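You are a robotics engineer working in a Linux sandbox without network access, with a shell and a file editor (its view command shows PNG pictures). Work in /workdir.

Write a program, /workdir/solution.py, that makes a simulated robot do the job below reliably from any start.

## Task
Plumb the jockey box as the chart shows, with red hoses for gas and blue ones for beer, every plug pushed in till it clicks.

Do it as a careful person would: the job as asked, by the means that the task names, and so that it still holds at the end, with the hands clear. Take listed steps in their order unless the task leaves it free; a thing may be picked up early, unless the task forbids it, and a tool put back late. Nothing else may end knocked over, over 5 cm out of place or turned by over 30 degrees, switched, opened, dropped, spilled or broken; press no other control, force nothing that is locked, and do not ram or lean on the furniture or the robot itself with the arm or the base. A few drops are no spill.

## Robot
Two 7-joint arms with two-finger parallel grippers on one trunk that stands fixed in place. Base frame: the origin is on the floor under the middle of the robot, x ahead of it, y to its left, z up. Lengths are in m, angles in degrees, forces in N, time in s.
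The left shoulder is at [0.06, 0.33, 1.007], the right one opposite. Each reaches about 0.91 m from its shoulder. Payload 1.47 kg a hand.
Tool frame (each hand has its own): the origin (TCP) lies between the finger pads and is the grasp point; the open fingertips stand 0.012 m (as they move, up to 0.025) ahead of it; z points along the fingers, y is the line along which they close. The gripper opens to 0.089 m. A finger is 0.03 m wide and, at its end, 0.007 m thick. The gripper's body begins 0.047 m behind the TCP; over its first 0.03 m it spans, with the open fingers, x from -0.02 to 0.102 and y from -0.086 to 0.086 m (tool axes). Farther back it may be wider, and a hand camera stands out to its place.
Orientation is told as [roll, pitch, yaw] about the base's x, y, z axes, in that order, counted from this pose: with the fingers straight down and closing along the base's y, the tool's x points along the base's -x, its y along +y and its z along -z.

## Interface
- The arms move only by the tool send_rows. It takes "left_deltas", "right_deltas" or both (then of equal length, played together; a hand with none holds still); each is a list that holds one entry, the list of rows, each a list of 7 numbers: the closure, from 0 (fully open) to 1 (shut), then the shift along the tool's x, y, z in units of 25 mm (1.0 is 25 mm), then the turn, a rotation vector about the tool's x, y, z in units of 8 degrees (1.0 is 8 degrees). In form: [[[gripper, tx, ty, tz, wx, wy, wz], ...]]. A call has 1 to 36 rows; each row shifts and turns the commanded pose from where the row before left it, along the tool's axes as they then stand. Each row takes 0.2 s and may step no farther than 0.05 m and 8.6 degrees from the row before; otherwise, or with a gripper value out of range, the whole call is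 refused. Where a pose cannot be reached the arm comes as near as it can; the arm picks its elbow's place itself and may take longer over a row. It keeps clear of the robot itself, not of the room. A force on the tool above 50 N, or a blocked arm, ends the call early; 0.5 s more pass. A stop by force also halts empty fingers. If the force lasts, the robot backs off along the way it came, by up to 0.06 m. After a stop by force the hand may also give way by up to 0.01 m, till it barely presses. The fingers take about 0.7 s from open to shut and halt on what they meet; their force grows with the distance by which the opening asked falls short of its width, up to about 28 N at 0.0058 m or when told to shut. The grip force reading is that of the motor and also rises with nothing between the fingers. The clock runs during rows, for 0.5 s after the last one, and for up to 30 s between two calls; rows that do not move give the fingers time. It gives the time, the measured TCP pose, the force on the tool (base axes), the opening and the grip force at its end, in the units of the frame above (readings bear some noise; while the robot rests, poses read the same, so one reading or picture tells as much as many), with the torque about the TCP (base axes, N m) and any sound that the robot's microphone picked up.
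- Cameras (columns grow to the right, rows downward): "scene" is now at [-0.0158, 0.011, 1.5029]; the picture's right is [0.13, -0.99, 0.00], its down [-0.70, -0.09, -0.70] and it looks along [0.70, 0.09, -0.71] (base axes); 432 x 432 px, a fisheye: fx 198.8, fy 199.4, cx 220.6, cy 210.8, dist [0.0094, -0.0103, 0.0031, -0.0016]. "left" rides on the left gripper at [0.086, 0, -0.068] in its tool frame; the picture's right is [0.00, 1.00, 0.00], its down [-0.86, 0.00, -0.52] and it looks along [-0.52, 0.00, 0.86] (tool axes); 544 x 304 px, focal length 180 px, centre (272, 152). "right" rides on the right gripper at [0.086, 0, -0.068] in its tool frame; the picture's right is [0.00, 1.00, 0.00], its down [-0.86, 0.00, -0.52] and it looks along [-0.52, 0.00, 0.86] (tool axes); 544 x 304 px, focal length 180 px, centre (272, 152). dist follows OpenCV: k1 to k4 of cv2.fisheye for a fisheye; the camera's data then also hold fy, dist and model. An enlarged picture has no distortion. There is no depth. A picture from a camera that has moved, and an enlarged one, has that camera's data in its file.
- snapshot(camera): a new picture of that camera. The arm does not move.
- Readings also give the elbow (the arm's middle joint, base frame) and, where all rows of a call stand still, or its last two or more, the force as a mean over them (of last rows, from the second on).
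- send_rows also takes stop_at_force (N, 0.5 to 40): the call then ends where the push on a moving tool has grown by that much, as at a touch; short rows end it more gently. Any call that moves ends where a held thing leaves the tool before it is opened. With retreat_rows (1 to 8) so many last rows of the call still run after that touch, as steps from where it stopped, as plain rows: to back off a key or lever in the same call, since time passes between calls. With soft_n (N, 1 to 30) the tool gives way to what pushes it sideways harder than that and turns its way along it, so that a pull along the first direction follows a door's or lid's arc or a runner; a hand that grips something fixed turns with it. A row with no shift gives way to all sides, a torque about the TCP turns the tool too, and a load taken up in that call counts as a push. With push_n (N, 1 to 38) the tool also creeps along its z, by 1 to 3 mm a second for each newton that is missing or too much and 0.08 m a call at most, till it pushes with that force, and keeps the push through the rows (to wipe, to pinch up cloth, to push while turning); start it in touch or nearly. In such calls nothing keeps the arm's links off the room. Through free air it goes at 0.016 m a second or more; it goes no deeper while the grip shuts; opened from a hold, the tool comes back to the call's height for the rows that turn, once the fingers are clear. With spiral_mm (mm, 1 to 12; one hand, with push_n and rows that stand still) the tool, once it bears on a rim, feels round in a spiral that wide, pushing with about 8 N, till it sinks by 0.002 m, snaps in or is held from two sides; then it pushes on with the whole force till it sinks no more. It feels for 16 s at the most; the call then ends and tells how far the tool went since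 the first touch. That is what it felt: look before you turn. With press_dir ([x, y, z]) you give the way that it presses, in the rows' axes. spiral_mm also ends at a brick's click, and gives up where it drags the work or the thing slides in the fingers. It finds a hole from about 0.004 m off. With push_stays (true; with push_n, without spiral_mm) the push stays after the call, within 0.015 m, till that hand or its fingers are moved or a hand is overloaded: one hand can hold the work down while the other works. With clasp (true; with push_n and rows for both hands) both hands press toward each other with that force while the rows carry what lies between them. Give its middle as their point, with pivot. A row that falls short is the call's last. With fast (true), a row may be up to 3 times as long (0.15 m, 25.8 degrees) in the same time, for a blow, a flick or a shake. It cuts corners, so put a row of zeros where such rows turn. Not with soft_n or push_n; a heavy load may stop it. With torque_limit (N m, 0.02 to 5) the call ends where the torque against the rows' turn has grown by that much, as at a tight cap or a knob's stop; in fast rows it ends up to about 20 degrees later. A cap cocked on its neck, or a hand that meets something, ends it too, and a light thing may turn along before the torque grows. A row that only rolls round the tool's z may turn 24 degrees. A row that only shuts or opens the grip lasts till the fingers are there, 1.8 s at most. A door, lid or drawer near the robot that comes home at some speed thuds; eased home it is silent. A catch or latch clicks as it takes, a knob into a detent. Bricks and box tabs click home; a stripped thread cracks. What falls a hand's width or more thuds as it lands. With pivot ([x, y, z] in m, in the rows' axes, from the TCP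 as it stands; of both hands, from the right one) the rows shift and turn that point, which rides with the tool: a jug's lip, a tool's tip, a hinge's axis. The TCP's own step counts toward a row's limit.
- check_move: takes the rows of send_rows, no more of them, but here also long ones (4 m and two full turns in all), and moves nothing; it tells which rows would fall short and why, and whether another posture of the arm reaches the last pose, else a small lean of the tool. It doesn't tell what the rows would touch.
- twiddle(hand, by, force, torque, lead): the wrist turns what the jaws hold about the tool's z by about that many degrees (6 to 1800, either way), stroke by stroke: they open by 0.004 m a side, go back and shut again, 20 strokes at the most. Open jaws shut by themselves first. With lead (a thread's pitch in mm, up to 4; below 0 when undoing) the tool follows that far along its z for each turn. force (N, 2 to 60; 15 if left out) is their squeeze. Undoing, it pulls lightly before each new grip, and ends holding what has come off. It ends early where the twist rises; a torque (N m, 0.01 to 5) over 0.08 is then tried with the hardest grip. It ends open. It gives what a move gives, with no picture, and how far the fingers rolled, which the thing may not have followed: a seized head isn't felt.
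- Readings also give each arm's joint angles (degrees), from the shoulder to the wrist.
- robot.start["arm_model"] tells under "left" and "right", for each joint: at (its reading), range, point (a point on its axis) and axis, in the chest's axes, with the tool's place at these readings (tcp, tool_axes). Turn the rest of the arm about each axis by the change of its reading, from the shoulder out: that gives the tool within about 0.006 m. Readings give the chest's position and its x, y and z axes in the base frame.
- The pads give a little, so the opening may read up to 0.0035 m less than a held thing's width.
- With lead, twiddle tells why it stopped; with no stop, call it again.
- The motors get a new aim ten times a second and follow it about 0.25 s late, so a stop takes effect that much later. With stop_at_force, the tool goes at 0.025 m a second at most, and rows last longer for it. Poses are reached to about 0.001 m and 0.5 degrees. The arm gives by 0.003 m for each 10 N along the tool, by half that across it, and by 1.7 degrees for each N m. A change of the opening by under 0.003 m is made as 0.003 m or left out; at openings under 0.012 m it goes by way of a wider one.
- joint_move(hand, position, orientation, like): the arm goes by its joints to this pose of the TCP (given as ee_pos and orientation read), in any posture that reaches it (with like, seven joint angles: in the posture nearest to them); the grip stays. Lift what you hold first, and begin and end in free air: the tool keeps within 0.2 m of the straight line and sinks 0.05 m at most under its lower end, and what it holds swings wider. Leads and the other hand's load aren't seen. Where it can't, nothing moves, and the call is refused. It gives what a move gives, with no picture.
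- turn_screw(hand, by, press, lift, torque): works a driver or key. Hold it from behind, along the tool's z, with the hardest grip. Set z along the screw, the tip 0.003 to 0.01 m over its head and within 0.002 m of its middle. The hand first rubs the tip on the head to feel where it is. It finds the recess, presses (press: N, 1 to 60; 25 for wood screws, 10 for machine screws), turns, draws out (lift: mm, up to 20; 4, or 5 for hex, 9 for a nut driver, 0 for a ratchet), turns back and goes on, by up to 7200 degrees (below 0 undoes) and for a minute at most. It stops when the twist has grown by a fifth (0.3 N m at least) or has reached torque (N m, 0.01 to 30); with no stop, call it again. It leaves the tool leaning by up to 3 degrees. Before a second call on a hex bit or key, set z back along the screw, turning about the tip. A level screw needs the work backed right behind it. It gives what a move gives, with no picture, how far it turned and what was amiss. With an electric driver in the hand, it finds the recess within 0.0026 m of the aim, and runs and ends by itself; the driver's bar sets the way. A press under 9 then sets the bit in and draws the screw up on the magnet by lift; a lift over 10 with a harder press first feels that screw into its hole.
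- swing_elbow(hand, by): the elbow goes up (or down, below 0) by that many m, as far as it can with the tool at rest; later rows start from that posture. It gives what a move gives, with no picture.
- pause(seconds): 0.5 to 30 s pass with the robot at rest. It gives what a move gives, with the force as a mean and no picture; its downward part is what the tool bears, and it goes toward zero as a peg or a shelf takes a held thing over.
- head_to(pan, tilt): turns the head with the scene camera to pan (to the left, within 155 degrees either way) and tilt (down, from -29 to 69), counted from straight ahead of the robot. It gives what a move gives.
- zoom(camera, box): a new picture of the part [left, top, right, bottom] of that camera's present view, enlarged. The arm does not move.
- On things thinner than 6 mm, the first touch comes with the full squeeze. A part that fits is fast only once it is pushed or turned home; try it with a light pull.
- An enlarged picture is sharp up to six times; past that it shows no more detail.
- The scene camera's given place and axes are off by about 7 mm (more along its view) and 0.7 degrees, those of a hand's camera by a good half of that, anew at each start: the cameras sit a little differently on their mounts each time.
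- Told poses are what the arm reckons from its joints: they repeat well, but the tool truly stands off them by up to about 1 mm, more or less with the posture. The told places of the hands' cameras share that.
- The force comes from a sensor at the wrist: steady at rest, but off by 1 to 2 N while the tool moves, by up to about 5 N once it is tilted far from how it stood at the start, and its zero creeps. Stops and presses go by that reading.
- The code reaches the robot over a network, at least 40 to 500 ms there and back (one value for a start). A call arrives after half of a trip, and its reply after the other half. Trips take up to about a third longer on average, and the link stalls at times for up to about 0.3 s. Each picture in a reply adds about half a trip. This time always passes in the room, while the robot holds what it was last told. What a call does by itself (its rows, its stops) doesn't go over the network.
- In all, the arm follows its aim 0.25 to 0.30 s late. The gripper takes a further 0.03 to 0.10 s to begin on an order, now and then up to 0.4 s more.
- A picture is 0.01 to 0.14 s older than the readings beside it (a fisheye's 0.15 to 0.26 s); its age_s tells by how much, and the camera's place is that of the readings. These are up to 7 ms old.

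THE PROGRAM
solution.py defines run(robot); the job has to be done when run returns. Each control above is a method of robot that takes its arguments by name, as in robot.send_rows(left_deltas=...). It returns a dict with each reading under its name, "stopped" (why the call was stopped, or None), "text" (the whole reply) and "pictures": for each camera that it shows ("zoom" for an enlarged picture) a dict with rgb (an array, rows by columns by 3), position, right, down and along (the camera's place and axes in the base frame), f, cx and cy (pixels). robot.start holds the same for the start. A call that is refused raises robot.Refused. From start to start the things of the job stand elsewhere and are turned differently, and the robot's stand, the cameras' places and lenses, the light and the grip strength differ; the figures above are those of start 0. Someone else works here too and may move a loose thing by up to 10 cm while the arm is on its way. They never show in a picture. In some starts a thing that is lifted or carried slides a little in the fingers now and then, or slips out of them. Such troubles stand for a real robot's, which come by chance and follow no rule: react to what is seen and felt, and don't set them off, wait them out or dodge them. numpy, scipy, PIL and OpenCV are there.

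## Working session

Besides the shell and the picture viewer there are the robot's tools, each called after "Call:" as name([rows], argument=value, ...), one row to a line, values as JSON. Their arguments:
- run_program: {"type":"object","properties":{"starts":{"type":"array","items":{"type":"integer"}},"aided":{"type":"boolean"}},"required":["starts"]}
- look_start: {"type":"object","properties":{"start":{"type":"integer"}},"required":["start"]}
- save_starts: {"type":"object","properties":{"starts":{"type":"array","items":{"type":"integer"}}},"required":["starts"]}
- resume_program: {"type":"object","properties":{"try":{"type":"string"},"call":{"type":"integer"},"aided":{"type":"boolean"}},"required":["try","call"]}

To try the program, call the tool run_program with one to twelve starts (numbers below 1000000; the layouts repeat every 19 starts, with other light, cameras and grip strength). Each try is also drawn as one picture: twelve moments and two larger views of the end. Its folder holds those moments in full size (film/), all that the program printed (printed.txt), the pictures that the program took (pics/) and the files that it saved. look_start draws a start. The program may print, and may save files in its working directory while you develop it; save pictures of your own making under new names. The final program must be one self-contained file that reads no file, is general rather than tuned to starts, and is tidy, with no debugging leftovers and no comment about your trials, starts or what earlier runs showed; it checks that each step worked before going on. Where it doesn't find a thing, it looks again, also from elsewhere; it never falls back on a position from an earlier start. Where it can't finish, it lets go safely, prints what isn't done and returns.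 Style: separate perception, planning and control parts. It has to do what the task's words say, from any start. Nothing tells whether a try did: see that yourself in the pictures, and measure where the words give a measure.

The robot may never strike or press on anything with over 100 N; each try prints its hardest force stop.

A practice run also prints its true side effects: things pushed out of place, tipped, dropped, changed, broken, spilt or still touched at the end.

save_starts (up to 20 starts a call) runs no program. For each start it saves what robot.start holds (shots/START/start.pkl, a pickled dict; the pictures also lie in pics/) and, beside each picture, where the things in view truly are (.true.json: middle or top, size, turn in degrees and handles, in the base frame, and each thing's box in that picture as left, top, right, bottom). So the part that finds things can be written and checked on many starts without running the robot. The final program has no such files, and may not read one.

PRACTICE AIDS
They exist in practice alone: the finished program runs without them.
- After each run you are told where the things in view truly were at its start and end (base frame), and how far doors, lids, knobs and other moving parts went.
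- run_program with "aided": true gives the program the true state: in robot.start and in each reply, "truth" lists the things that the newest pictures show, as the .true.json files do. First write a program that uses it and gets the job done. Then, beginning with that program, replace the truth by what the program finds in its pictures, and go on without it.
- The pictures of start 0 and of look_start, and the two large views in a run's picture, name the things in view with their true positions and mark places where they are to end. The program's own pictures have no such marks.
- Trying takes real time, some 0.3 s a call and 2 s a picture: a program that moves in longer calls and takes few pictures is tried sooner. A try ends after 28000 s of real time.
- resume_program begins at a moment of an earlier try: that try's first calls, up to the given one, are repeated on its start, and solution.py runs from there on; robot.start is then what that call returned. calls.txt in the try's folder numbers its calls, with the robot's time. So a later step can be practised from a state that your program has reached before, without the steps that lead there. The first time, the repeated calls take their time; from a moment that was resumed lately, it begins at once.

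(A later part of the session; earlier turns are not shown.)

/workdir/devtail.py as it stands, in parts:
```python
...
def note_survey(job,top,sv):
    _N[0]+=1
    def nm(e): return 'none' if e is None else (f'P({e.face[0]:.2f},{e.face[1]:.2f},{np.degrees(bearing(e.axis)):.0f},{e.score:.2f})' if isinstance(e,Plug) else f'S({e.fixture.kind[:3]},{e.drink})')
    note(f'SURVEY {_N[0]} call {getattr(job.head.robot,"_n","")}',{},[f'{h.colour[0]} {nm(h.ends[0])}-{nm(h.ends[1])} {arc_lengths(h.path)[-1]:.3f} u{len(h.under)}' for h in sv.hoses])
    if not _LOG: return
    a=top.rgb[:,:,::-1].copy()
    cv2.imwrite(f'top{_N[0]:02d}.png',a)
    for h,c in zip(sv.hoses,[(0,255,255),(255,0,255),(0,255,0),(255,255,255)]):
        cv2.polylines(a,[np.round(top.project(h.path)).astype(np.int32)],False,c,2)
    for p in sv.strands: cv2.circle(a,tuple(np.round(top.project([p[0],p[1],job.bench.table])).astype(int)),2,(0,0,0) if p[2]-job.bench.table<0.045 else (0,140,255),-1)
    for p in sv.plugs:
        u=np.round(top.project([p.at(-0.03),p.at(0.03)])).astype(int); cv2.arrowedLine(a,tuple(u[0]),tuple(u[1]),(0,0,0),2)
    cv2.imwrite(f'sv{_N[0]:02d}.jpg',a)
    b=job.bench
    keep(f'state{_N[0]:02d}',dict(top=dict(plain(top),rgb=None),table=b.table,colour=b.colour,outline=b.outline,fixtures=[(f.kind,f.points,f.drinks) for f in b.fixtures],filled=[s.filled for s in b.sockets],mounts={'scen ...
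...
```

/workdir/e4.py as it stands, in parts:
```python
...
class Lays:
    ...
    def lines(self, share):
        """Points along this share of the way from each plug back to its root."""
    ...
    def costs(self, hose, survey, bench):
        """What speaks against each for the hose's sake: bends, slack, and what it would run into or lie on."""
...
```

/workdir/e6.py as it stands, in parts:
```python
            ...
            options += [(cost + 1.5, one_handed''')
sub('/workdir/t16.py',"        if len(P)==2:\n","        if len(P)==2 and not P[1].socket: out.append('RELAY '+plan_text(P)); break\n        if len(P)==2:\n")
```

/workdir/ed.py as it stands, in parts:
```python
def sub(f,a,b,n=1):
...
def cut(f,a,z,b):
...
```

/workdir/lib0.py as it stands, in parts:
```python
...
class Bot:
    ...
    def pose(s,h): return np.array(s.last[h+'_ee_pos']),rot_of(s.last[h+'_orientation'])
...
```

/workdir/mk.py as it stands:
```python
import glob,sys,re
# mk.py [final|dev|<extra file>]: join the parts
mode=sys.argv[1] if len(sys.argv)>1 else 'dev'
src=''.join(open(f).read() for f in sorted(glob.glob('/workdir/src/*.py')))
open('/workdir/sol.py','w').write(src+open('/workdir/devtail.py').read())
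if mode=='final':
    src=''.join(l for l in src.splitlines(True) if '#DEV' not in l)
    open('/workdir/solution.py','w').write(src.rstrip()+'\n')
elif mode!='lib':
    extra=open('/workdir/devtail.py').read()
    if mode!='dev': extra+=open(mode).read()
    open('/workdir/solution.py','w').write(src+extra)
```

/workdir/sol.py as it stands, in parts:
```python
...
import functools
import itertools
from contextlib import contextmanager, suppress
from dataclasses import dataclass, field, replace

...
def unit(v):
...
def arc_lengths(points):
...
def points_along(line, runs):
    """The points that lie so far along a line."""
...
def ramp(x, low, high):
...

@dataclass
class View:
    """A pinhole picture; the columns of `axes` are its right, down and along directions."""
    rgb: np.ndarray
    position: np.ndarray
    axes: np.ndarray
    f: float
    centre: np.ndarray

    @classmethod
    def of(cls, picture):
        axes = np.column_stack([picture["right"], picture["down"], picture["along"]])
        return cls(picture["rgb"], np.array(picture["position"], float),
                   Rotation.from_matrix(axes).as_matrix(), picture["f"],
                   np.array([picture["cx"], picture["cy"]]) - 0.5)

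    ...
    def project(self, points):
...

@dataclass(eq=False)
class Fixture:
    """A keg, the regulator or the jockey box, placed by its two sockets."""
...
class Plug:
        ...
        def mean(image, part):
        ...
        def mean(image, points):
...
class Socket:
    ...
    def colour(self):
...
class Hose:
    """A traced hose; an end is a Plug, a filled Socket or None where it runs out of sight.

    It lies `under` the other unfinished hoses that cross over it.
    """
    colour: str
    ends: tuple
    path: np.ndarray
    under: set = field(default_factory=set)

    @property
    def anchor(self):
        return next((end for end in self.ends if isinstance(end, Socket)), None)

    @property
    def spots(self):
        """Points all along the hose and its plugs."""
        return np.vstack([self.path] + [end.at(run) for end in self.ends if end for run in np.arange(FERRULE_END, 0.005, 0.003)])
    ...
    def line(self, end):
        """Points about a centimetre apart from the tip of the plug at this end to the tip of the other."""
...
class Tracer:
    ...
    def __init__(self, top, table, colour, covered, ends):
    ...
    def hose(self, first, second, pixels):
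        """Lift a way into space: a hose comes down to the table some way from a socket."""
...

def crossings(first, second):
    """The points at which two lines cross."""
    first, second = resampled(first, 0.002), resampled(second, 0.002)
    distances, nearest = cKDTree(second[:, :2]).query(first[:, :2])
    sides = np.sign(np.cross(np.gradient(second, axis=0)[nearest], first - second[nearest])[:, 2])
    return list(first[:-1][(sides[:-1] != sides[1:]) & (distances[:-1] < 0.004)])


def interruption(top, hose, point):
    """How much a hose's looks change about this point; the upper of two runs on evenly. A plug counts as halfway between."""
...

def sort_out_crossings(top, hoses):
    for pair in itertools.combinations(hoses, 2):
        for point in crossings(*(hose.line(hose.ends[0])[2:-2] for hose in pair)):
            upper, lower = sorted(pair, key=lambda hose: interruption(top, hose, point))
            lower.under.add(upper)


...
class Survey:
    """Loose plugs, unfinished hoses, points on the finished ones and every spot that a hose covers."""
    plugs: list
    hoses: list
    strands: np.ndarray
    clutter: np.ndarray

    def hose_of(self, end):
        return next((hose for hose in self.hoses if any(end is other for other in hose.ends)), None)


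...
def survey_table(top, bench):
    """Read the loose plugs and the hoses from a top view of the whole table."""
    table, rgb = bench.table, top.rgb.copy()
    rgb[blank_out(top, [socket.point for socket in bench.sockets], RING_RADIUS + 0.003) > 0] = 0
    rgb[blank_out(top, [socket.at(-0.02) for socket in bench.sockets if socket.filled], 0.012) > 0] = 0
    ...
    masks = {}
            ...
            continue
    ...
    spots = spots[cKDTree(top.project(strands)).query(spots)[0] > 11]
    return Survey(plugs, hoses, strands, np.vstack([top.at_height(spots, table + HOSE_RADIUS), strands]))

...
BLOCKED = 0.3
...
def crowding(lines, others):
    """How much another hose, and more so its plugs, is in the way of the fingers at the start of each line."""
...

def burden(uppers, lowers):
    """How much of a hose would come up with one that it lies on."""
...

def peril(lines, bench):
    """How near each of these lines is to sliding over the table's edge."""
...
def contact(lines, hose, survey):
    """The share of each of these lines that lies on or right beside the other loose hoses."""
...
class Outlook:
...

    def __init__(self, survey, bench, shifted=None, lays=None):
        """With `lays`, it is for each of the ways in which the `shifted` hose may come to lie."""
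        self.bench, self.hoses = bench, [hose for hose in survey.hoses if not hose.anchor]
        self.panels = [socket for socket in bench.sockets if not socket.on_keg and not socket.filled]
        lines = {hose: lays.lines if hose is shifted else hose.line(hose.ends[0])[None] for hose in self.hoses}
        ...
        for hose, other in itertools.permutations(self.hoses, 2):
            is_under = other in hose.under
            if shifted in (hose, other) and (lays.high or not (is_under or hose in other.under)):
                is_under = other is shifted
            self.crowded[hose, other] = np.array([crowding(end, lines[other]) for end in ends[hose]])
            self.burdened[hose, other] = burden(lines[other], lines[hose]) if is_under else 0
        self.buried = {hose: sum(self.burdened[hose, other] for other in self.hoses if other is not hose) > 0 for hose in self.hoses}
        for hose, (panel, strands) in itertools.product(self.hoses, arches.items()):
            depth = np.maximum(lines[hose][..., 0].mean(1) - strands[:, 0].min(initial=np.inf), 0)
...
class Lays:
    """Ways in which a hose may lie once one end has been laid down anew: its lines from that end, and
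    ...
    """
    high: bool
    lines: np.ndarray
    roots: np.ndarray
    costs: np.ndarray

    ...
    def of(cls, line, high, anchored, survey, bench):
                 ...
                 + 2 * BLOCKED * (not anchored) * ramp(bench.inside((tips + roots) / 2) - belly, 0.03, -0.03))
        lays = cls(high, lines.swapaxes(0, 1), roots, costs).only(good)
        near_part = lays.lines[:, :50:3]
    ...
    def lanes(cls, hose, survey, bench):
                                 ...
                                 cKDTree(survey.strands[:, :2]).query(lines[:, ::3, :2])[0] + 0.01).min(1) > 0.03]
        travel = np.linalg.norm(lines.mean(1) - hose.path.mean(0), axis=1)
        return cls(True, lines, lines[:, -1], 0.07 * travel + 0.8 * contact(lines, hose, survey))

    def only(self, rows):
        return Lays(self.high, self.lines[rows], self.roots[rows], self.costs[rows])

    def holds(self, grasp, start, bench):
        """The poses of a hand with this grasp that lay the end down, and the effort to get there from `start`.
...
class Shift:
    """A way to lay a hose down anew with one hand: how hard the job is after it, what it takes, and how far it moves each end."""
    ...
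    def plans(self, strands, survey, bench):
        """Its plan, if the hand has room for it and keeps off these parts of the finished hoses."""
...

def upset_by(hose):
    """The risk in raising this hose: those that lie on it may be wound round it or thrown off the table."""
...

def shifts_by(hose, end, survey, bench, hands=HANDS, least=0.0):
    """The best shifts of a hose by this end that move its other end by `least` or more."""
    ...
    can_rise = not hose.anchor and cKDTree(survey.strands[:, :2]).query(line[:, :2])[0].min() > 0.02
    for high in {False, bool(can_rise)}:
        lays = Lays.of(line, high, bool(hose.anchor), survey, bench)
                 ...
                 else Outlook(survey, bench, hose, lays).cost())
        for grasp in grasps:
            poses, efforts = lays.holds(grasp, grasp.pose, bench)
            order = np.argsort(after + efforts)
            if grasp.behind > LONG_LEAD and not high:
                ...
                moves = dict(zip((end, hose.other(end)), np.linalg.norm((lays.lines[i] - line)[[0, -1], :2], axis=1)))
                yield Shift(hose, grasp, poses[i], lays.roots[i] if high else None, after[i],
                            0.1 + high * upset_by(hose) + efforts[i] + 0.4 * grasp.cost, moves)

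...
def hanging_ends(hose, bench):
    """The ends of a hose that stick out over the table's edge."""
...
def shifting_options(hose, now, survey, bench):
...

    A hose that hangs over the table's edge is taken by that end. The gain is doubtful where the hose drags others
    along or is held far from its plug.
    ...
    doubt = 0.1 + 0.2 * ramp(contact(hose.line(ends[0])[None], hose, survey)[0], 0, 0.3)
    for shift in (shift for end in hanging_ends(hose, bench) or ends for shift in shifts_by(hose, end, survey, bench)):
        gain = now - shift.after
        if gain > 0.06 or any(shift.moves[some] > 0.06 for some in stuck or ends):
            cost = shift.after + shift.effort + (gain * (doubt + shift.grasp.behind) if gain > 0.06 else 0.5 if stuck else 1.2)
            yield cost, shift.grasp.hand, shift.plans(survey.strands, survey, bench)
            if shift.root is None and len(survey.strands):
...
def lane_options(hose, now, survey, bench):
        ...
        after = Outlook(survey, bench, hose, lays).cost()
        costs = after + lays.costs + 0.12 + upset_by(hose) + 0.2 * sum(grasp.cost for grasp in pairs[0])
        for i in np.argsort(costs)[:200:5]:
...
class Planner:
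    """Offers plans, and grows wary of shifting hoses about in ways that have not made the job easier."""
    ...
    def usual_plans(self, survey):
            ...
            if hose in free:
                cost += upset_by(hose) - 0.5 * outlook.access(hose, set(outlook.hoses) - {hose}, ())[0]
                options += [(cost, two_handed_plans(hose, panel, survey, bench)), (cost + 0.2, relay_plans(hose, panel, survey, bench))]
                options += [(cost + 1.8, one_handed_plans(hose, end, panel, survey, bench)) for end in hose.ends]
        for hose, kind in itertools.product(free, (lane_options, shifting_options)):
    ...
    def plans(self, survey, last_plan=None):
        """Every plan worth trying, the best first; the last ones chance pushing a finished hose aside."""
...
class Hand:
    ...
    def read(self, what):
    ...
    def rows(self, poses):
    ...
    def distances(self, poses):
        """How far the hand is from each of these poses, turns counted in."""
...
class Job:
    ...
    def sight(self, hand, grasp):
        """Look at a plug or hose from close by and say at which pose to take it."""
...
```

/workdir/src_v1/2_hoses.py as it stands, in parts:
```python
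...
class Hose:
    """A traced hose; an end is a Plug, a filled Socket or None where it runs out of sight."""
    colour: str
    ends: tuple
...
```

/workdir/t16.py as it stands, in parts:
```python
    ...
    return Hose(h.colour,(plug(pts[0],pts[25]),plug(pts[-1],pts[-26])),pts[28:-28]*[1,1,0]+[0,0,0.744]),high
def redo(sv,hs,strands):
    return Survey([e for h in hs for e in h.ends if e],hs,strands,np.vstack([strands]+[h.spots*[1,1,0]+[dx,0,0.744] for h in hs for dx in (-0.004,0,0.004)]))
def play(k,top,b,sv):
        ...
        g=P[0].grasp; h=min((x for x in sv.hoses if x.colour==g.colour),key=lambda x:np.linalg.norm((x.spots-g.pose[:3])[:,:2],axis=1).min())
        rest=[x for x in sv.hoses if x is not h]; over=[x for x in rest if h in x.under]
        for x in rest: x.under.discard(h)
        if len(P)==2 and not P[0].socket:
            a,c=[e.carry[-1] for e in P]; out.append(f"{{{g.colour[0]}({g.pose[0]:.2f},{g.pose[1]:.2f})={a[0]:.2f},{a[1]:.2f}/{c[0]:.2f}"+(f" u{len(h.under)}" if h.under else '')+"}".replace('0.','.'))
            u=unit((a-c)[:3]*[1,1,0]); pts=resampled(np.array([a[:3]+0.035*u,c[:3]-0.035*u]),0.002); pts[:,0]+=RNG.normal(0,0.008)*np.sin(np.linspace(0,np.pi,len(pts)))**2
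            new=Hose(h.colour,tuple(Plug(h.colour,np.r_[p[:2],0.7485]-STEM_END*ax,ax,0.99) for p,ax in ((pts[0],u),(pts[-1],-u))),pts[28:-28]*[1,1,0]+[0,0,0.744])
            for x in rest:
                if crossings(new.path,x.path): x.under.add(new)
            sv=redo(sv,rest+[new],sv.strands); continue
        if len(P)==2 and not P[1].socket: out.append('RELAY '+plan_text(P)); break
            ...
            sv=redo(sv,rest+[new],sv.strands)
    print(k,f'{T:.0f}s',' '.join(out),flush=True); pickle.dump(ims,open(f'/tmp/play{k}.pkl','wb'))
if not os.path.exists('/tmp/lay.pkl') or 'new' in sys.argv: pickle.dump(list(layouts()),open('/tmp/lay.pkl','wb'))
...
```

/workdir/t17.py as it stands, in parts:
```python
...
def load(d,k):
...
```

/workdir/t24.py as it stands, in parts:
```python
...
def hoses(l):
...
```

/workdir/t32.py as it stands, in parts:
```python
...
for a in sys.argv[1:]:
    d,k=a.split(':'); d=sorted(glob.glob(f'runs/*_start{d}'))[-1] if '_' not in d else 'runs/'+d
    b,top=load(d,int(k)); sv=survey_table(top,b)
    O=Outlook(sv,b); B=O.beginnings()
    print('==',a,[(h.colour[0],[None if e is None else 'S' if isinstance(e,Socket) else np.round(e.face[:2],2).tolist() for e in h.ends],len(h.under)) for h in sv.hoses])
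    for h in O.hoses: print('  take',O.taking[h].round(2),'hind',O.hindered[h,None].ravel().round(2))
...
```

View /workdir/v/sv.png

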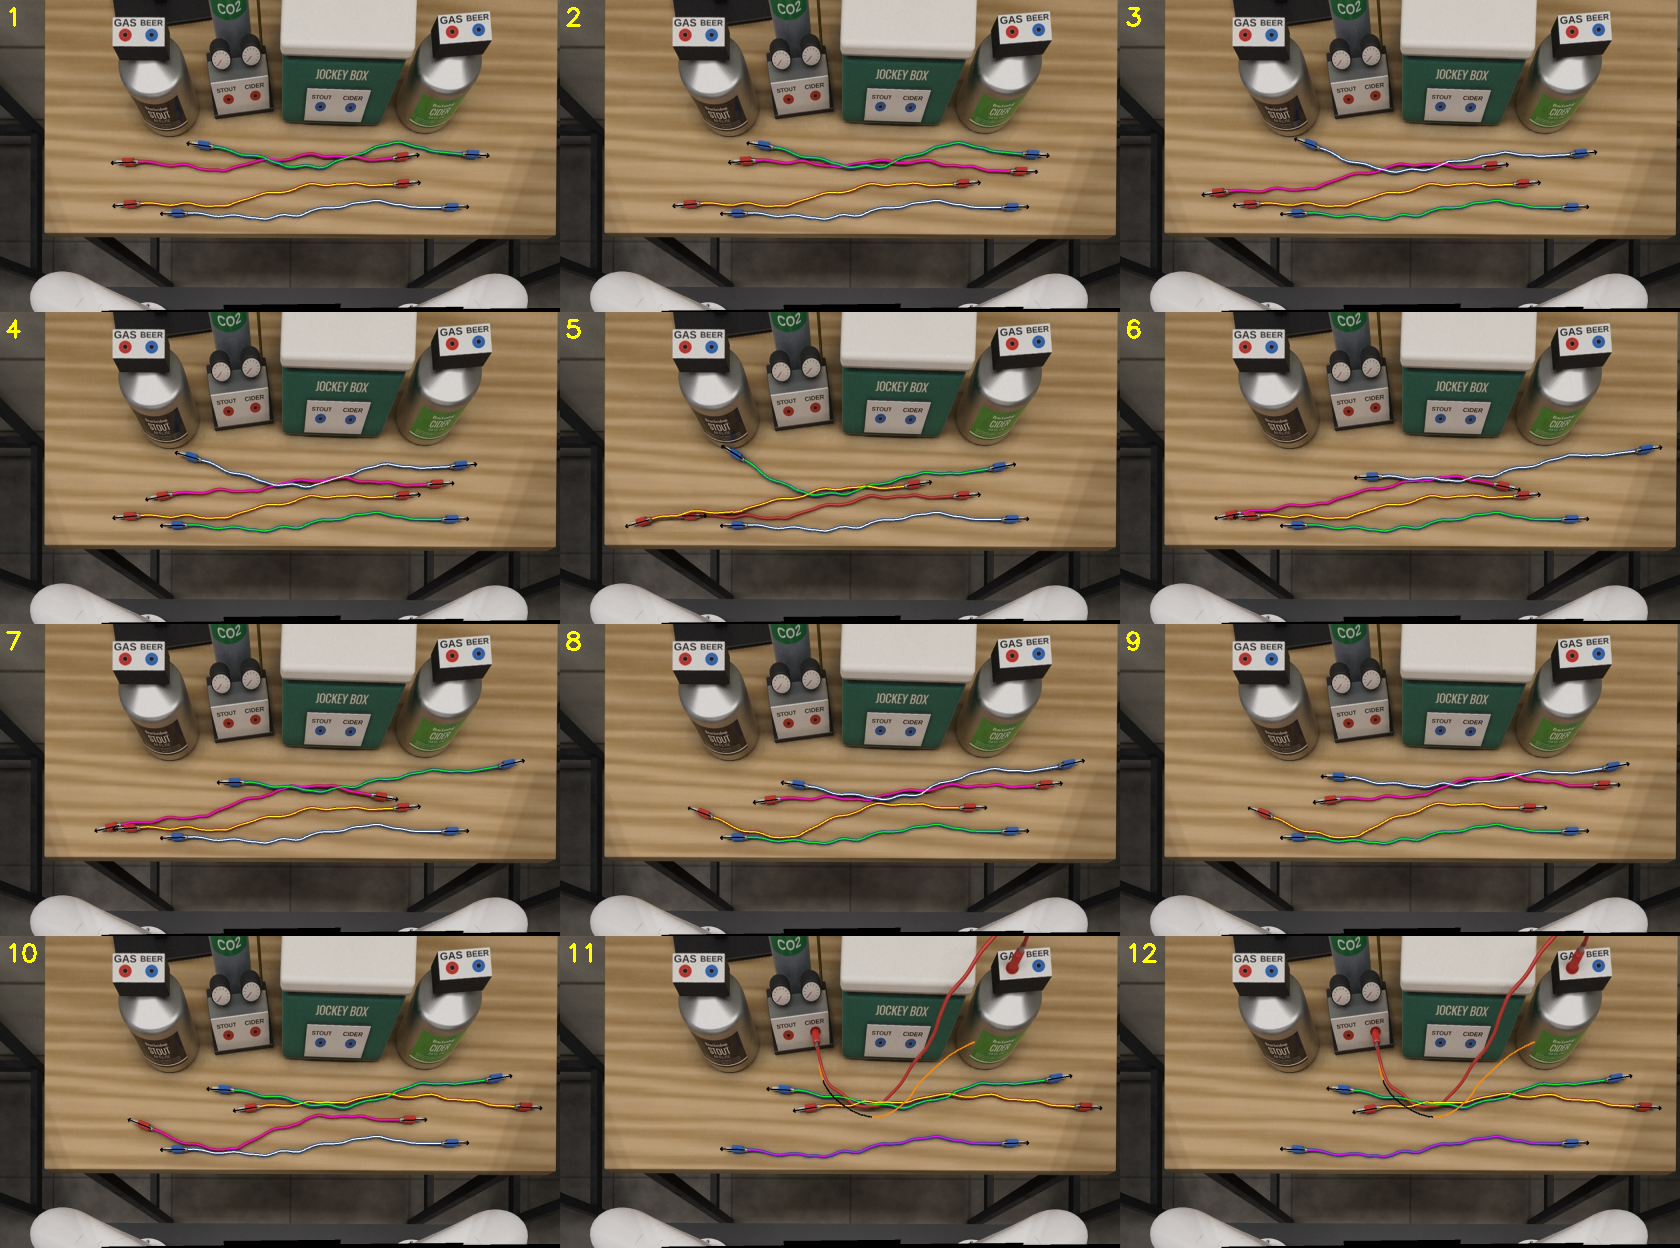

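```bash
cd /workdir; cat ed.py; cat common.py; cat > /tmp/e.py <<'EOF'
import sys; sys.path.insert(0,'/workdir')
from ed import *
sub(H,"import itertools\n","import itertools\nfrom collections import Counter\n")
sub(O,'''    """A traced hose; an end is a Plug, a filled Socket or None where it runs out of sight.

    It lies `under` the other unfinished hoses that cross over it.
    """
''','''    """A traced hose; an end is a Plug, a filled Socket or None where it runs out of sight."""
''')
sub(O,"    under: set = field(default_factory=set)\n","")
sub(O,'''def crossings(first, second):
''','''@dataclass
class Crossing:
    upper: Hose
    lower: Hose
    point: np.ndarray

    @property
    def weight(self):
        """It counts for less if only the very end of the upper hose lies on the lower."""
        tips = self.upper.line(self.upper.ends[0])[[0, -1]]
        return 0.3 + 0.7 * ramp(np.linalg.norm(tips - self.point, axis=1).min(), 0.04, 0.12)


def meeting_points(first, second):
''')
cut(O,"def sort_out_crossings","@dataclass\nclass Survey",'''def find_crossings(top, hoses):
    return [Crossing(*sorted(pair, key=lambda hose: interruption(top, hose, point)), point)
            for pair in itertools.combinations(hoses, 2)
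            for point in meeting_points(*(hose.line(hose.ends[0])[2:-2] for hose in pair))]


''')
sub(O,'''    """Loose plugs, unfinished hoses, points on the finished ones and every spot that a hose covers."""
    plugs: list
    hoses: list
''','''    """Loose plugs, unfinished hoses and their crossings, points on the finished ones and every spot that a hose covers."""
    plugs: list
    hoses: list
    crossings: list
''')
sub(O,"    sort_out_crossings(top, hoses)\n","")
sub(O,"    return Survey(plugs, hoses, strands, np.vstack(","    return Survey(plugs, hoses, find_crossings(top, hoses), strands, np.vstack(")

cut(L,"def burden(uppers","def peril",'''def piles_of(crossings):
    """How often each hose lies on each other one."""
    return sum((Counter({(crossing.upper, crossing.lower): crossing.weight}) for crossing in crossings), Counter())


def burden(times):
    """The risk in raising a hose on which another lies so many times: that one may be wound round it or thrown off the table."""
    return 3 * BLOCKED * np.minimum(times, 1) + 0.15 * times


def passes(starts, stops, line):
    """How often the straight way from each start to its stop crosses a line; a near miss counts in part."""
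    ways, offsets = unit(stops - starts)[:, None], line - starts[:, None]
    along, across = np.sum(offsets * ways, -1), np.cross(ways, offsets)[..., 2]
    ahead = np.where(along > 0, np.linalg.norm(stops - starts, axis=1)[:, None] - along, -1)
    crossed = np.sum((across[:, 1:] * across[:, :-1] < 0) & (ahead[:, 1:] > 0), axis=1)
    return np.maximum(crossed, 0.6 * ramp(np.min(np.abs(across), axis=1, where=ahead > 0.1, initial=1), 0.025, 0.008))


''')
sub(L,'''    def __init__(self, survey, bench, shifted=None, lays=None):
        """With `lays`, it is for each of the ways in which the `shifted` hose may come to lie."""
''','''    def __init__(self, survey, bench, shifted=None, lays=None):
        """With `lays`, it is for each of the ways in which the `shifted` hose may come to lie."""
        piles = lays.piles(shifted, survey) if shifted else piles_of(survey.crossings)
''')
cut(L,"            is_under = other in hose.under","        for hose, (panel, strands)",'''            self.crowded[hose, other] = np.array([crowding(end, lines[other]) for end in ends[hose]])
            self.burdened[hose, other] = burden(piles[other, hose]) + 0.05 * piles[hose, other]
        self.buried = {hose: np.minimum(sum(piles[other, hose] for other in self.hoses), 1) for hose in self.hoses}
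''')
sub(L,'''    high: bool
    lines: np.ndarray
    roots: np.ndarray
''','''    before: np.ndarray
    high: bool
    lines: np.ndarray
    roots: np.ndarray
''')
sub(L,"lays = cls(high, lines.swapaxes","lays = cls(line, high, lines.swapaxes")
sub(L,'''        travel = np.linalg.norm(lines.mean(1) - hose.path.mean(0), axis=1)
        return cls(True, lines, lines[:, -1], 0.07 * travel + 0.8 * contact(lines, hose, survey))
''','''        before = max((hose.line(end) for end in hose.ends), key=lambda line: line[0, 1])
        travel = np.linalg.norm(lines - before, axis=2)
        return cls(before, True, lines, lines[:, -1], 0.07 * travel.mean(1) + 0.8 * contact(lines, hose, survey)).only(travel.max(1) > 0.03)
''')
sub(L,'''        return Lays(self.high, self.lines[rows], self.roots[rows], self.costs[rows])
''','''        return replace(self, lines=self.lines[rows], roots=self.roots[rows], costs=self.costs[rows])

    def run_to(self, points):
        """How far these points are along the hose as it lay before."""
        return arc_lengths(self.before)[cKDTree(self.before[:, :2]).query(points[..., :2])[1]]

    def piles(self, hose, survey):
        """How often each hose will lie on each other one.

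        The end comes down on top of all that it passes. If it is held low, it is free to move only as far
        as the first hose that lies on it; the crossings from there on stay till the other end is drawn out of them.
        """
        own = [crossing for crossing in survey.crossings if hose in (crossing.upper, crossing.lower)]
        piles, pivots = piles_of(crossing for crossing in survey.crossings if crossing not in own), self.roots
        if not self.high:
            pinned = min((self.run_to(crossing.point) for crossing in own if crossing.lower is hose), default=np.inf)
            free = np.minimum(self.run_to(self.roots), pinned - 0.04)
            pivots, tails = points_along(self.before, free), self.run_to(self.lines[:, -1])
            for crossing in own:
                run = self.run_to(crossing.point)
                piles[crossing.upper, crossing.lower] += crossing.weight * (free < run) * ramp(run - tails, 0.05, 0.01)
        for other in survey.hoses:
            if other is not hose:
                piles[hose, other] += passes(self.lines[:, 0], pivots, other.line(other.ends[0]))
        return piles
''')
cut(L,"def upset_by(hose)","def shifts_by",'''def upset_by(hose, survey):
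    """The risk in raising this hose."""
    piles = piles_of(survey.crossings)
    return sum(burden(piles[other, hose]) for other in survey.hoses)


def drag_of(hose, survey):
    """The risk in each metre by which this hose is drawn along: those on it, and more so those wound round it, come along."""
    piles = piles_of(survey.crossings)
    return sum(min(piles[other, hose], 1) * (0.3 + 0.9 * min(piles[hose, other], 1)) for other in survey.hoses)


''')
sub(L,"    for high in {False, bool(can_rise)}:","    upset, drag = 1.3 * upset_by(hose, survey), drag_of(hose, survey)\n    for high in {False, bool(can_rise)}:")
sub(L,'''        for grasp in grasps:
            poses, efforts = lays.holds(grasp, grasp.pose, bench)
''','''        lays.costs += upset if high else drag * np.linalg.norm(lays.lines[:, -1] - line[-1], axis=1)
        for grasp in grasps:
            poses, efforts = lays.holds(grasp, grasp.pose, bench)
''')
sub(L,'''                yield Shift(hose, grasp, poses[i], lays.roots[i] if high else None, after[i],
                            0.1 + high * upset_by(hose) + efforts[i] + 0.4 * grasp.cost, moves)''','''                yield Shift(hose, grasp, poses[i], lays.roots[i] if high else None, after[i], 0.1 + efforts[i] + 0.4 * grasp.cost, moves)''')
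sub(L,"0.12 + upset_by(hose) + 0.2","0.12 + 1.3 * upset_by(hose, survey) + 0.2")
sub(L,"cost += upset_by(hose) - 0.5","cost += 0.7 * upset_by(hose, survey) - 0.5")
sub(L,"(cost + 1.8, one_handed","(cost + 4, one_handed")
sub(O,"@dataclass\nclass Crossing","@dataclass(eq=False)\nclass Crossing")
sub('devtail.py',"u{len(h.under)}","u{sum(c.lower is h for c in sv.crossings)}o{sum(c.upper is h for c in sv.crossings)}")
sub('t32.py',"len(h.under))","sum(c.lower is h for c in sv.crossings),sum(c.upper is h for c in sv.crossings))")
EOF
python /tmp/e.py && python mk.py lib && time python t32.py 037_start192:1 037_start193:1 037_start195:1 037_start201:1
```

```text
def sub(f,a,b,n=1):
    s=open(f).read(); assert s.count(a)==n,(f,a,s.count(a)); open(f,'w').write(s.replace(a,b))
def cut(f,a,z,b):
    s=open(f).read(); i=s.index(a); j=s.index(z,i) if z else len(s); open(f,'w').write(s[:i]+b+s[j:])
H,P,O,B,M,L,C,J=['/workdir/src/'+n for n in ('0_head.py','1_perception.py','2_hoses.py','3_bench.py','4_model.py','5_plans.py','6_control.py','7_job.py')]
from ds import *; from sol import *; import sol, time, os, pickle
def layouts():
    """(top, bench, survey) per layout, cached tops"""
    out={}
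    for s,l in sorted(logs().items(),key=lambda kv:kv[0]%19):
        views=[View.of(t) for t in l['tiles']]
        top=table_view(views,0.74)
        fx,h=find_fixtures(top)
        for f in fx:
            f.points=top.at_height(top.project(f.points),0.74+KINDS[f.kind][2]); f.drinks=DRINKS if f.kind!='keg' else (DRINKS[int(f.middle[1]<0)],)*2
        b=Bench(0.74,fx); b.colour,b.outline=find_table(top,0.74,fx); b.sockets=[Socket(f,i) for f in fx for i in (0,1)]
        yield s%19,top,b,survey_table(top,b)
== 037_start192:1 [('r', [[0.42, -0.32], [0.37, 0.39]], 0, 0), ('r', [[0.49, -0.32], [0.47, 0.39]], 1, 1), ('b', [[0.52, 0.2], [0.49, -0.49]], 1, 1), ('b', [[0.35, 0.27], [0.36, -0.44]], 0, 0)]
  take [0.] hind [0. 0. 0.]
  take [0.1] hind [0. 0. 0.]
  take [0.18] hind [0. 0. 0.]
  take [0.04] hind [0. 0. 0.]
   1 the red cider socket of the regulator [2.18] ('L r(0.47,0.37,92) o32 -> reg-cider@-17 & R r(0.49,-0.30,-82) o32 -> keg-cider@-120', [np.float64(0.0), np.float64(0.0)])
   2 the blue stout socket of the box [2.32] ('R b(0.49,-0.47,-93) o32 -> box-stout@-0 & L b(0.52,0.18,82) o32 -> keg-stout@120', [np.float64(0.0), np.float64(0.0)])
   0 the red cider socket of the regulator [3.5] ('L r(0.37,0.37,95) o32 -> reg-cider@-17 & R r(0.42,-0.30,-86) o32 -> keg-cider@-120', [np.float64(0.0), np.float64(0.0)])
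   3 the blue stout socket of the box [3.64] ('R b(0.36,-0.42,-89) o32 -> box-stout@-0 & L b(0.35,0.25,92) o23 -> keg-stout@120', [np.float64(0.0), np.float64(0.07)])
   2 the blue cider socket of the box [4.51] ('L b(0.52,0.18,82) o32 -> box-cider@-0 & R b(0.49,-0.47,-93) o32 -> keg-cider@-120', [np.float64(0.0), np.float64(0.0)])
   1 the red stout socket of the regulator [4.6] ('R r(0.49,-0.30,-82) o32 -> reg-stout@-0 & L r(0.47,0.37,92) o32 -> keg-stout@120', [np.float64(0.0), np.float64(0.0)])
   0 the red stout socket of the regulator [5.01] ('R r(0.42,-0.30,-86) o32 -> reg-stout@-0 & L r(0.37,0.37,95) o32 -> keg-stout@120', [np.float64(0.0), np.float64(0.0)])
   3 the blue cider socket of the box [5.27] ('L b(0.35,0.25,92) o23 -> box-cider@-0 & R b(0.36,-0.42,-89) o32 -> keg-cider@-120', [np.float64(0.07), np.float64(0.0)])
   > L b(0.52,0.18,82) o32 -> (0.42,0.19,102)
   > L b(0.52,0.18,82) o32 -> (0.40,0.17,105)
   > L b(0.52,0.18,82,r-9) o27 -> (0.42,0.19,102)
== 037_start193:1 [('r', [[0.54, -0.38], [0.53, 0.3]], 0, 4), ('r', [[0.51, 0.39], [0.52, -0.31]], 2, 0), ('b', [[0.47, -0.35], [0.46, 0.36]], 3, 0), ('b', [[0.38, 0.2], [0.52, -0.5]], 0, 1)]
  take [0.6] hind [0. 0. 0.]
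  take [0.37] hind [0. 0. 0.]
  take [0.09] hind [0. 0. 0.]
  take [0.] hind [0. 0. 0.]
   0 the red cider socket of the regulator [4.33] None
   3 the blue stout socket of the box [5.01] ('R b(0.51,-0.48,-78) o32 -> box-stout@-0 & L b(0.38,0.18,102) o32 -> keg-stout@120', [np.float64(0.01), np.float64(0.01)])
   1 the red cider socket of the regulator [5.09] None
   2 the blue stout socket of the box [6.57] ('R b(0.46,-0.33,-88) o32 -> box-stout@-0 & L b(0.46,0.35,91) o32 -> keg-stout@120', [np.float64(0.0), np.float64(0.0)])
   0 the red stout socket of the regulator [6.77] None
   1 the red stout socket of the regulator [7.23] None
   3 the blue cider socket of the box [7.41] ('L b(0.38,0.18,102) o32 -> box-cider@-0 & R b(0.51,-0.48,-78) o32 -> keg-cider@-120', [np.float64(0.01), np.float64(0.01)])
   2 the blue cider socket of the box [8.06] ('L b(0.46,0.35,91) o32 -> box-cider@-0 & R b(0.46,-0.33,-88) o32 -> keg-cider@-120', [np.float64(0.0), np.float64(0.0)])
   > L r(0.52,0.28,70) o32 -> (0.37,0.45,102)
   > L r(0.52,0.28,250 flip) o32 -> (0.37,0.45,282)
   > L r(0.52,0.28,70,r-9) o27 -> (0.37,0.45,102)
== 037_start195:1 [('r', [[0.48, 0.3], [0.23, -0.23]], 0, 2), ('r', [[0.5, 0.47], [0.35, -0.21]], 0, 1), ('b', [[0.36, 0.18], [0.49, -0.51]], 2, 0), ('b', [[0.46, 0.23], [0.58, -0.47]], 1, 0)]
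  take [1.02] hind [0. 0. 0.]
  take [0.13] hind [0. 0. 0.]
  take [0.] hind [0. 0. 0.]
  take [0.24] hind [0. 0. 0.]
   0 the red cider socket of the regulator [3.94] None
   1 the red cider socket of the regulator [5.03] None
   0 the red stout socket of the regulator [6.1] None
   3 the blue stout socket of the box [7.51] None
   3 the blue cider socket of the box [7.53] None
   1 the red stout socket of the regulator [7.63] None
   2 the blue stout socket of the box [8.15] ('R b(0.49,-0.49,-78) o32 -> box-stout@-0 & L b(0.36,0.17,95) o32 -> keg-stout@120', [np.float64(0.01), np.float64(0.0)])
   2 the blue cider socket of the box [9.17] ('L b(0.36,0.17,95) o32 -> box-cider@-0 & R b(0.49,-0.49,-78) o32 -> keg-cider@-120', [np.float64(0.0), np.float64(0.01)])
   > R r hose0.06(0.31,-0.23,-169 HI) o26 -> (0.54,-0.45,-86)
   > R r hose0.06(0.31,-0.23,-169 HI) o26 -> (0.54,-0.51,-86)
   > R r hose0.08(0.32,-0.23,-169 HI) o26 -> (0.54,-0.43,-86)
== 037_start201:1 [('r', [[0.31, -0.29], [0.34, 0.4]], 1, 1), ('r', [[0.39, -0.31], [0.42, 0.4]], 0, 0), ('b', [[0.36, 0.21], [0.35, -0.48]], 1, 5), ('b', [[0.31, -0.39], [0.29, 0.32]], 4, 0)]
  take [0.] hind [0. 0. 0.]
  take [0.49] hind [0. 0. 0.]
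  take [0.] hind [0. 0. 0.]
  take [0.03] hind [0. 0. 0.]
   1 the red cider socket of the regulator [2.9] None
   2 the blue stout socket of the box [3.25] ('R b(0.35,-0.47,-91) o32 -> box-stout@-0 & L b(0.35,0.19,76) o27 -> keg-stout@120', [np.float64(0.0), np.float64(0.05)])
   0 the red cider socket of the regulator [3.79] None
   3 the blue stout socket of the box [5.6] ('R b(0.31,-0.37,-83) o32 -> box-stout@-0 & L b(0.29,0.30,93) o32 -> keg-stout@120', [np.float64(0.0), np.float64(0.0)])
   2 the blue cider socket of the box [5.95] ('L b(0.35,0.19,76) o27 -> box-cider@-0 & R b(0.35,-0.47,-91) o32 -> keg-cider@-120', [np.float64(0.05), np.float64(0.0)])
   3 the blue cider socket of the box [6.99] ('L b(0.29,0.30,93) o32 -> box-cider@-0 & R b(0.31,-0.37,-83) o32 -> keg-cider@-120', [np.float64(0.0), np.float64(0.0)])
   0 the red stout socket of the regulator [8.23] None
   1 the red stout socket of the regulator [8.61] None
   > R b(0.35,-0.47,-91) o32 -> (0.25,-0.51,-97)
   > R b(0.35,-0.47,-271 flip) o32 -> (0.25,-0.51,-277)
   > R b(0.35,-0.47,-91,r-9) o27 -> (0.25,-0.51,-97)
real	0m15.962s
user	0m15.485s
sys	0m0.541s
```

```bash
cd /workdir; cat > t36.py <<'EOF'
from t17 import *
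import sys
ims=[]
for a in sys.argv[1:]:
    d,k=a.split(':'); d=sorted(glob.glob(f'runs/*_start{d}'))[-1] if '_' not in d else 'runs/'+d
    b,top=load(d,int(k)); sv=survey_table(top,b); im=top.rgb[:,:,::-1].copy()
    for c in sv.crossings:
        u=np.round(top.project(c.point)).astype(int); cv2.circle(im,tuple(u),14,(0,255,255),1); cv2.putText(im,f'{c.upper.colour[0]}{sv.hoses.index(c.upper)}/{c.lower.colour[0]}{sv.hoses.index(c.lower)}',tuple(u+[-20,-18]),0,0.5,(0,0,0),1)
    for i,h in enumerate(sv.hoses):
        for e in h.ends: cv2.putText(im,str(i),tuple(np.round(top.project(h.line(e)[0])).astype(int)),0,0.6,(255,255,255),2)
    P=next(Planner(b).plans(sv),[])
    for e in P:
        u=np.round(top.project([e.grasp.pose[:3],np.r_[e.carry[-1][:2],0.75]])).astype(int); cv2.arrowedLine(im,tuple(u[0]),tuple(u[1]),(0,160,0),2,tipLength=0.08)
    y=int(top.project(np.array([np.mean([h.path[:,0].mean() for h in sv.hoses]),0,0.75]))[1]); im=im[max(y-190,0):][:380,150:1550]; cv2.putText(im,a,(5,25),0,0.8,(0,255,255),2); ims.append(im)
cv2.imwrite('v/a.png',np.vstack(ims))
EOF
python t36.py 193:1 195:1 201:1
```

```text
(no output)
```

View /workdir/v/a.png

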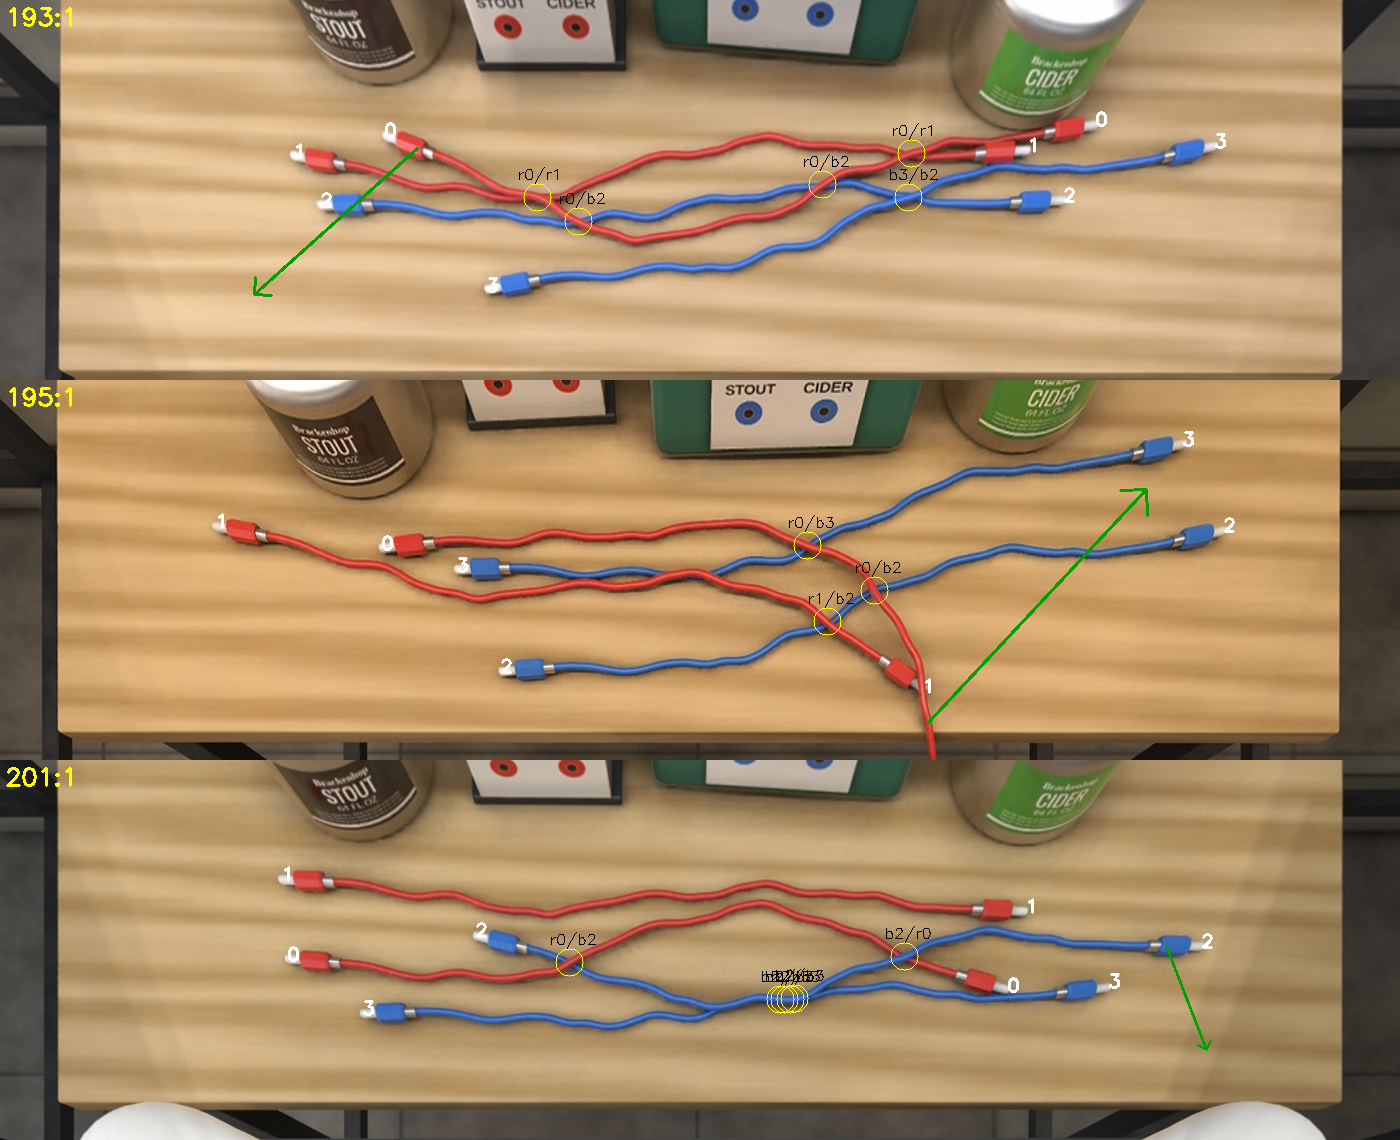

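```bash
cd /workdir; cat > /tmp/e.py <<'EOF'
import sys; sys.path.insert(0,'/workdir')
from ed import *
sub(O,'''    """The points at which two lines cross."""''','''    """The points at which two lines cross; those close together count as one."""''')
sub(O,'''    return list(first[:-1][(sides[:-1] != sides[1:]) & (distances[:-1] < 0.004)])
''','''    rows = np.nonzero((sides[:-1] != sides[1:]) & (distances[:-1] < 0.004))[0]
    return list(first[rows[np.diff(rows, prepend=-np.inf) > 12]])
''')
sub(L,'''    for shift in (shift for end in hanging_ends(hose, bench) or ends for shift in shifts_by(hose, end, survey, bench)):
        gain = now - shift.after
        if gain > 0.06 or any(shift.moves[some] > 0.06 for some in stuck or ends):
            cost = shift.after + shift.effort + (gain * (doubt + shift.grasp.behind) if gain > 0.06 else 0.5 if stuck else 1.2)
''','''    for end, shift in ((end, shift) for end in ends for shift in shifts_by(hose, end, survey, bench)):
        gain = now - shift.after
        if gain > 0.06 or any(shift.moves[some] > 0.06 for some in stuck or ends):
            cost = (shift.after + shift.effort + 2 * BLOCKED * (end not in (hanging_ends(hose, bench) or ends))
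                    + (gain * (doubt + shift.grasp.behind) if gain > 0.06 else 0.5 if stuck else 1.2))
''')
sub(L,"A hose that hangs over the table's edge is taken by that end.","A hose that hangs over the table's edge is best taken by that end.")
EOF
python /tmp/e.py; python - <<'EOF'
import re
s=open('/workdir/t16.py').read()
s=s.replace("def redo(sv,hs,strands):\n    return Survey([e for h in hs for e in h.ends if e],hs,strands,","def redo(sv,hs,strands,cr=()):\n    return Survey([e for h in hs for e in h.ends if e],hs,[c for c in sv.crossings if c.upper in hs and c.lower in hs]+list(cr),strands,")
s=s.replace("; over=[x for x in rest if h in x.under]\n        for x in rest: x.under.discard(h)\n","; U=[c for c in sv.crossings if c.lower is h]\n")
s=s.replace("h.under","U")
s=s.replace("""            for x in rest:
                if crossings(new.path,x.path): x.under.add(new)
            sv=redo(sv,rest+[new],sv.strands); continue""","""            sv=redo(sv,rest+[new],sv.strands,[Crossing(new,x,p) for x in rest for p in meeting_points(new.path,x.path)]); continue""")
i=s.index("            for x in rest:\n                if crossings"); j=s.index("    print(k,f'{T")
s=s[:i]+"""            cr=[]
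            for x in rest:
                ps=meeting_points(new.path,x.path); low=set()
                for c in U:
                    if c.upper is x and not high and ps: low.add(int(np.argmin([np.linalg.norm(p-c.point)+9*(i in low) for i,p in enumerate(ps)])))
                cr+=[Crossing(x,new,p) if i in low else Crossing(new,x,p) for i,p in enumerate(ps)]
            sv=redo(sv,rest+[new],sv.strands,cr)
"""+s[j:]
open('/workdir/t16.py','w').write(s)
EOF
python mk.py lib; time python t16.py new
```

```text
1 5s R r(.38,-.09 TIP)>(.33,-.37) {r(0.44,0.48)=0.34,0.61/0.30} {b(0.49,0.28)=0.28,0.49/0.28} [reg-c x0.39] [box-s x0.36] [box-c x0.28] [reg-s x0.32]
0 4s {b(0.58,0.35)=0.57,0.28/0.60} {r(0.60,0.47)=0.45,0.52/0.45} [reg-c x0.53] [box-s x0.58] [box-c x0.49] {r(0.45,0.52)=0.52,0.61/0.48} RELAY L r(0.52,0.61,87) o32 -> reg-stout@-0 & R r(0.48,-0.07,-93) o32 -> (0.45,-0.19,-105)
2 4s L b(.53,.18)>(.43,.19) {b(0.36,0.25)=0.35,0.10/0.39} [reg-c x0.49] [box-s x0.49] [reg-s x0.41] [box-c x0.37]
3 5s L r(.50,.37)>(.36,.55) L r(.52,.28)>(.36,.41) {r(0.36,0.41)=0.36,0.10/0.36} R b(.46,-.34)>(.40,-.35) [reg-c x0.44] {b(0.38,0.18)=0.39,0.49/0.39} [box-s x0.44] [box-c x0.39] [reg-s x0.36]
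5 4s L r(.48,.27,r-9)>(.33,.55) R r(.31,-.14)>(.35,-.13) {b(0.46,0.20)=0.47,0.19/0.53} [reg-c x0.44] {b(0.36,0.16)=0.38,0.40/0.38} [box-s x0.50] R r(.35,-.13 HI)>(.33,-.57) [box-c x0.38] [reg-s x0.34]
4 5s {b(0.44,0.11)=0.25,0.49/0.32} {r(0.40,0.28)=0.40,0.07/0.40} L r(.31,.26)>(.31,.31) {r(0.31,0.31)=0.36,0.34/0.36} {b(0.27,0.16)=0.27,0.10/0.30} [reg-c x0.40] [box-s x0.29] {r(0.36,0.34)=0.33,0.46/0.29} [box-c x0.27] [reg-s x0.31]
7 4s L r(.55,.47)>(.55,.53) [box-s x0.52] {r(0.48,0.49)=0.39,0.19/0.39} [reg-c x0.55] [box-c x0.44] [reg-s x0.39]
6 4s L b(.55,.18,r-24 TIP HI)>(.52,.55) {b(0.50,0.21)=0.44,0.13/0.54} {r(0.46,0.37)=0.37,0.13/0.37} {b(0.52,0.55)=0.41,0.55/0.52} [box-s x0.49] {r(0.39,0.36)=0.40,0.22/0.40} [box-c x0.47] [reg-c x0.41] [reg-s x0.36]
8 5s {r(0.36,0.45)=0.30,0.31/0.34} {r(0.39,0.31)=0.42,0.46/0.42} {b(0.25,0.26)=0.27,0.13/0.27} [box-s x0.37] [reg-c x0.42] [reg-s x0.32] [box-c x0.28]
9 5s {b(0.26,0.20)=0.25,0.07/0.29} {b(0.34,0.24)=0.34,0.22/0.37} L r(.39,.35 HI)>(.22,.51) {r(0.22,0.51)=0.40,0.13/0.40} [reg-c x0.41] [box-s x0.35] [reg-s x0.31] [box-c x0.27]
10 5s L r(.42,.32 flip HI)>(.23,.45) {r(0.23,0.45)=0.22,0.13/0.22} R b(.39,-.58 HI)>(.40,-.65) {b(0.26,0.25)=0.27,0.19/0.27} [box-s x0.40] [reg-c x0.35] [box-c x0.27] [reg-s x0.22]
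11 5s L r(.42,.38,r-17)>(.41,.47) {r(0.34,0.37)=0.25,0.13/0.25 u1} {b(0.35,0.19)=0.33,0.19/0.33} [reg-c x0.40] [box-s x0.33] [box-c x0.29] [reg-s x0.25]
12 4s R r(.57,-.13,r9 TIP HI)>(.46,-.51) {r(0.56,0.17)=0.52,0.61/0.52} [box-s x0.48] {b(0.42,0.38)=0.41,0.22/0.54} [reg-c x0.52] [reg-s x0.41] [box-c x0.48]
13 4s {r(0.40,0.19)=0.24,0.07/0.24} [box-s x0.38] {b(0.26,0.14)=0.28,0.13/0.31} [reg-c x0.33] [box-c x0.30] [reg-s x0.24]
14 5s L b(.50,.23,r-24 TIP HI)>(.30,.61) {r(0.49,0.41)=0.30,0.40/0.30} {b(0.30,0.61)=0.41,0.31/0.45} {b(0.32,0.25)=0.31,0.49/0.35} [reg-c x0.38] [box-s x0.43] [box-c x0.33] [reg-s x0.30]
15 4s {r(0.48,0.35)=0.32,0.31/0.32} {r(0.36,0.30)=0.49,0.43/0.42} [reg-c x0.45] L r(.32,.31)>(.39,.41) L b(.30,.19)>(.32,.33) {r(0.39,0.41)=0.30,0.22/0.30} {b(0.32,0.33)=0.33,0.28/0.33} [box-s x0.38] [reg-s x0.30] RELAY R b(0.33,-0.40,-90) o32 -> box-cider@-0 & L b(0.33,0.28,90,r-9) o27 -> (0.29,0.27,98)
16 4s {b(0.39,0.34)=0.42,0.58/0.39} {r(0.53,0.38)=0.51,0.49/0.54} {r(0.48,0.42)=0.46,0.52/0.42} [reg-c x0.52] [box-s x0.48] [reg-s x0.44] [box-c x0.41]
17 5s L r(.45,.39,r-9)>(.44,.63) R r(.44,-.17 HI)>(.28,-.21) [reg-c x0.45] [box-s x0.38] [reg-s x0.33] [box-c x0.31]
18 5s {r(0.40,0.42)=0.25,0.52/0.25} {r(0.40,0.60)=0.37,0.61/0.41} [reg-c x0.40] [box-s x0.35] [box-c x0.30] [reg-s x0.25]
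real	4m9.744s
user	7m45.474s
sys	0m2.009s
```

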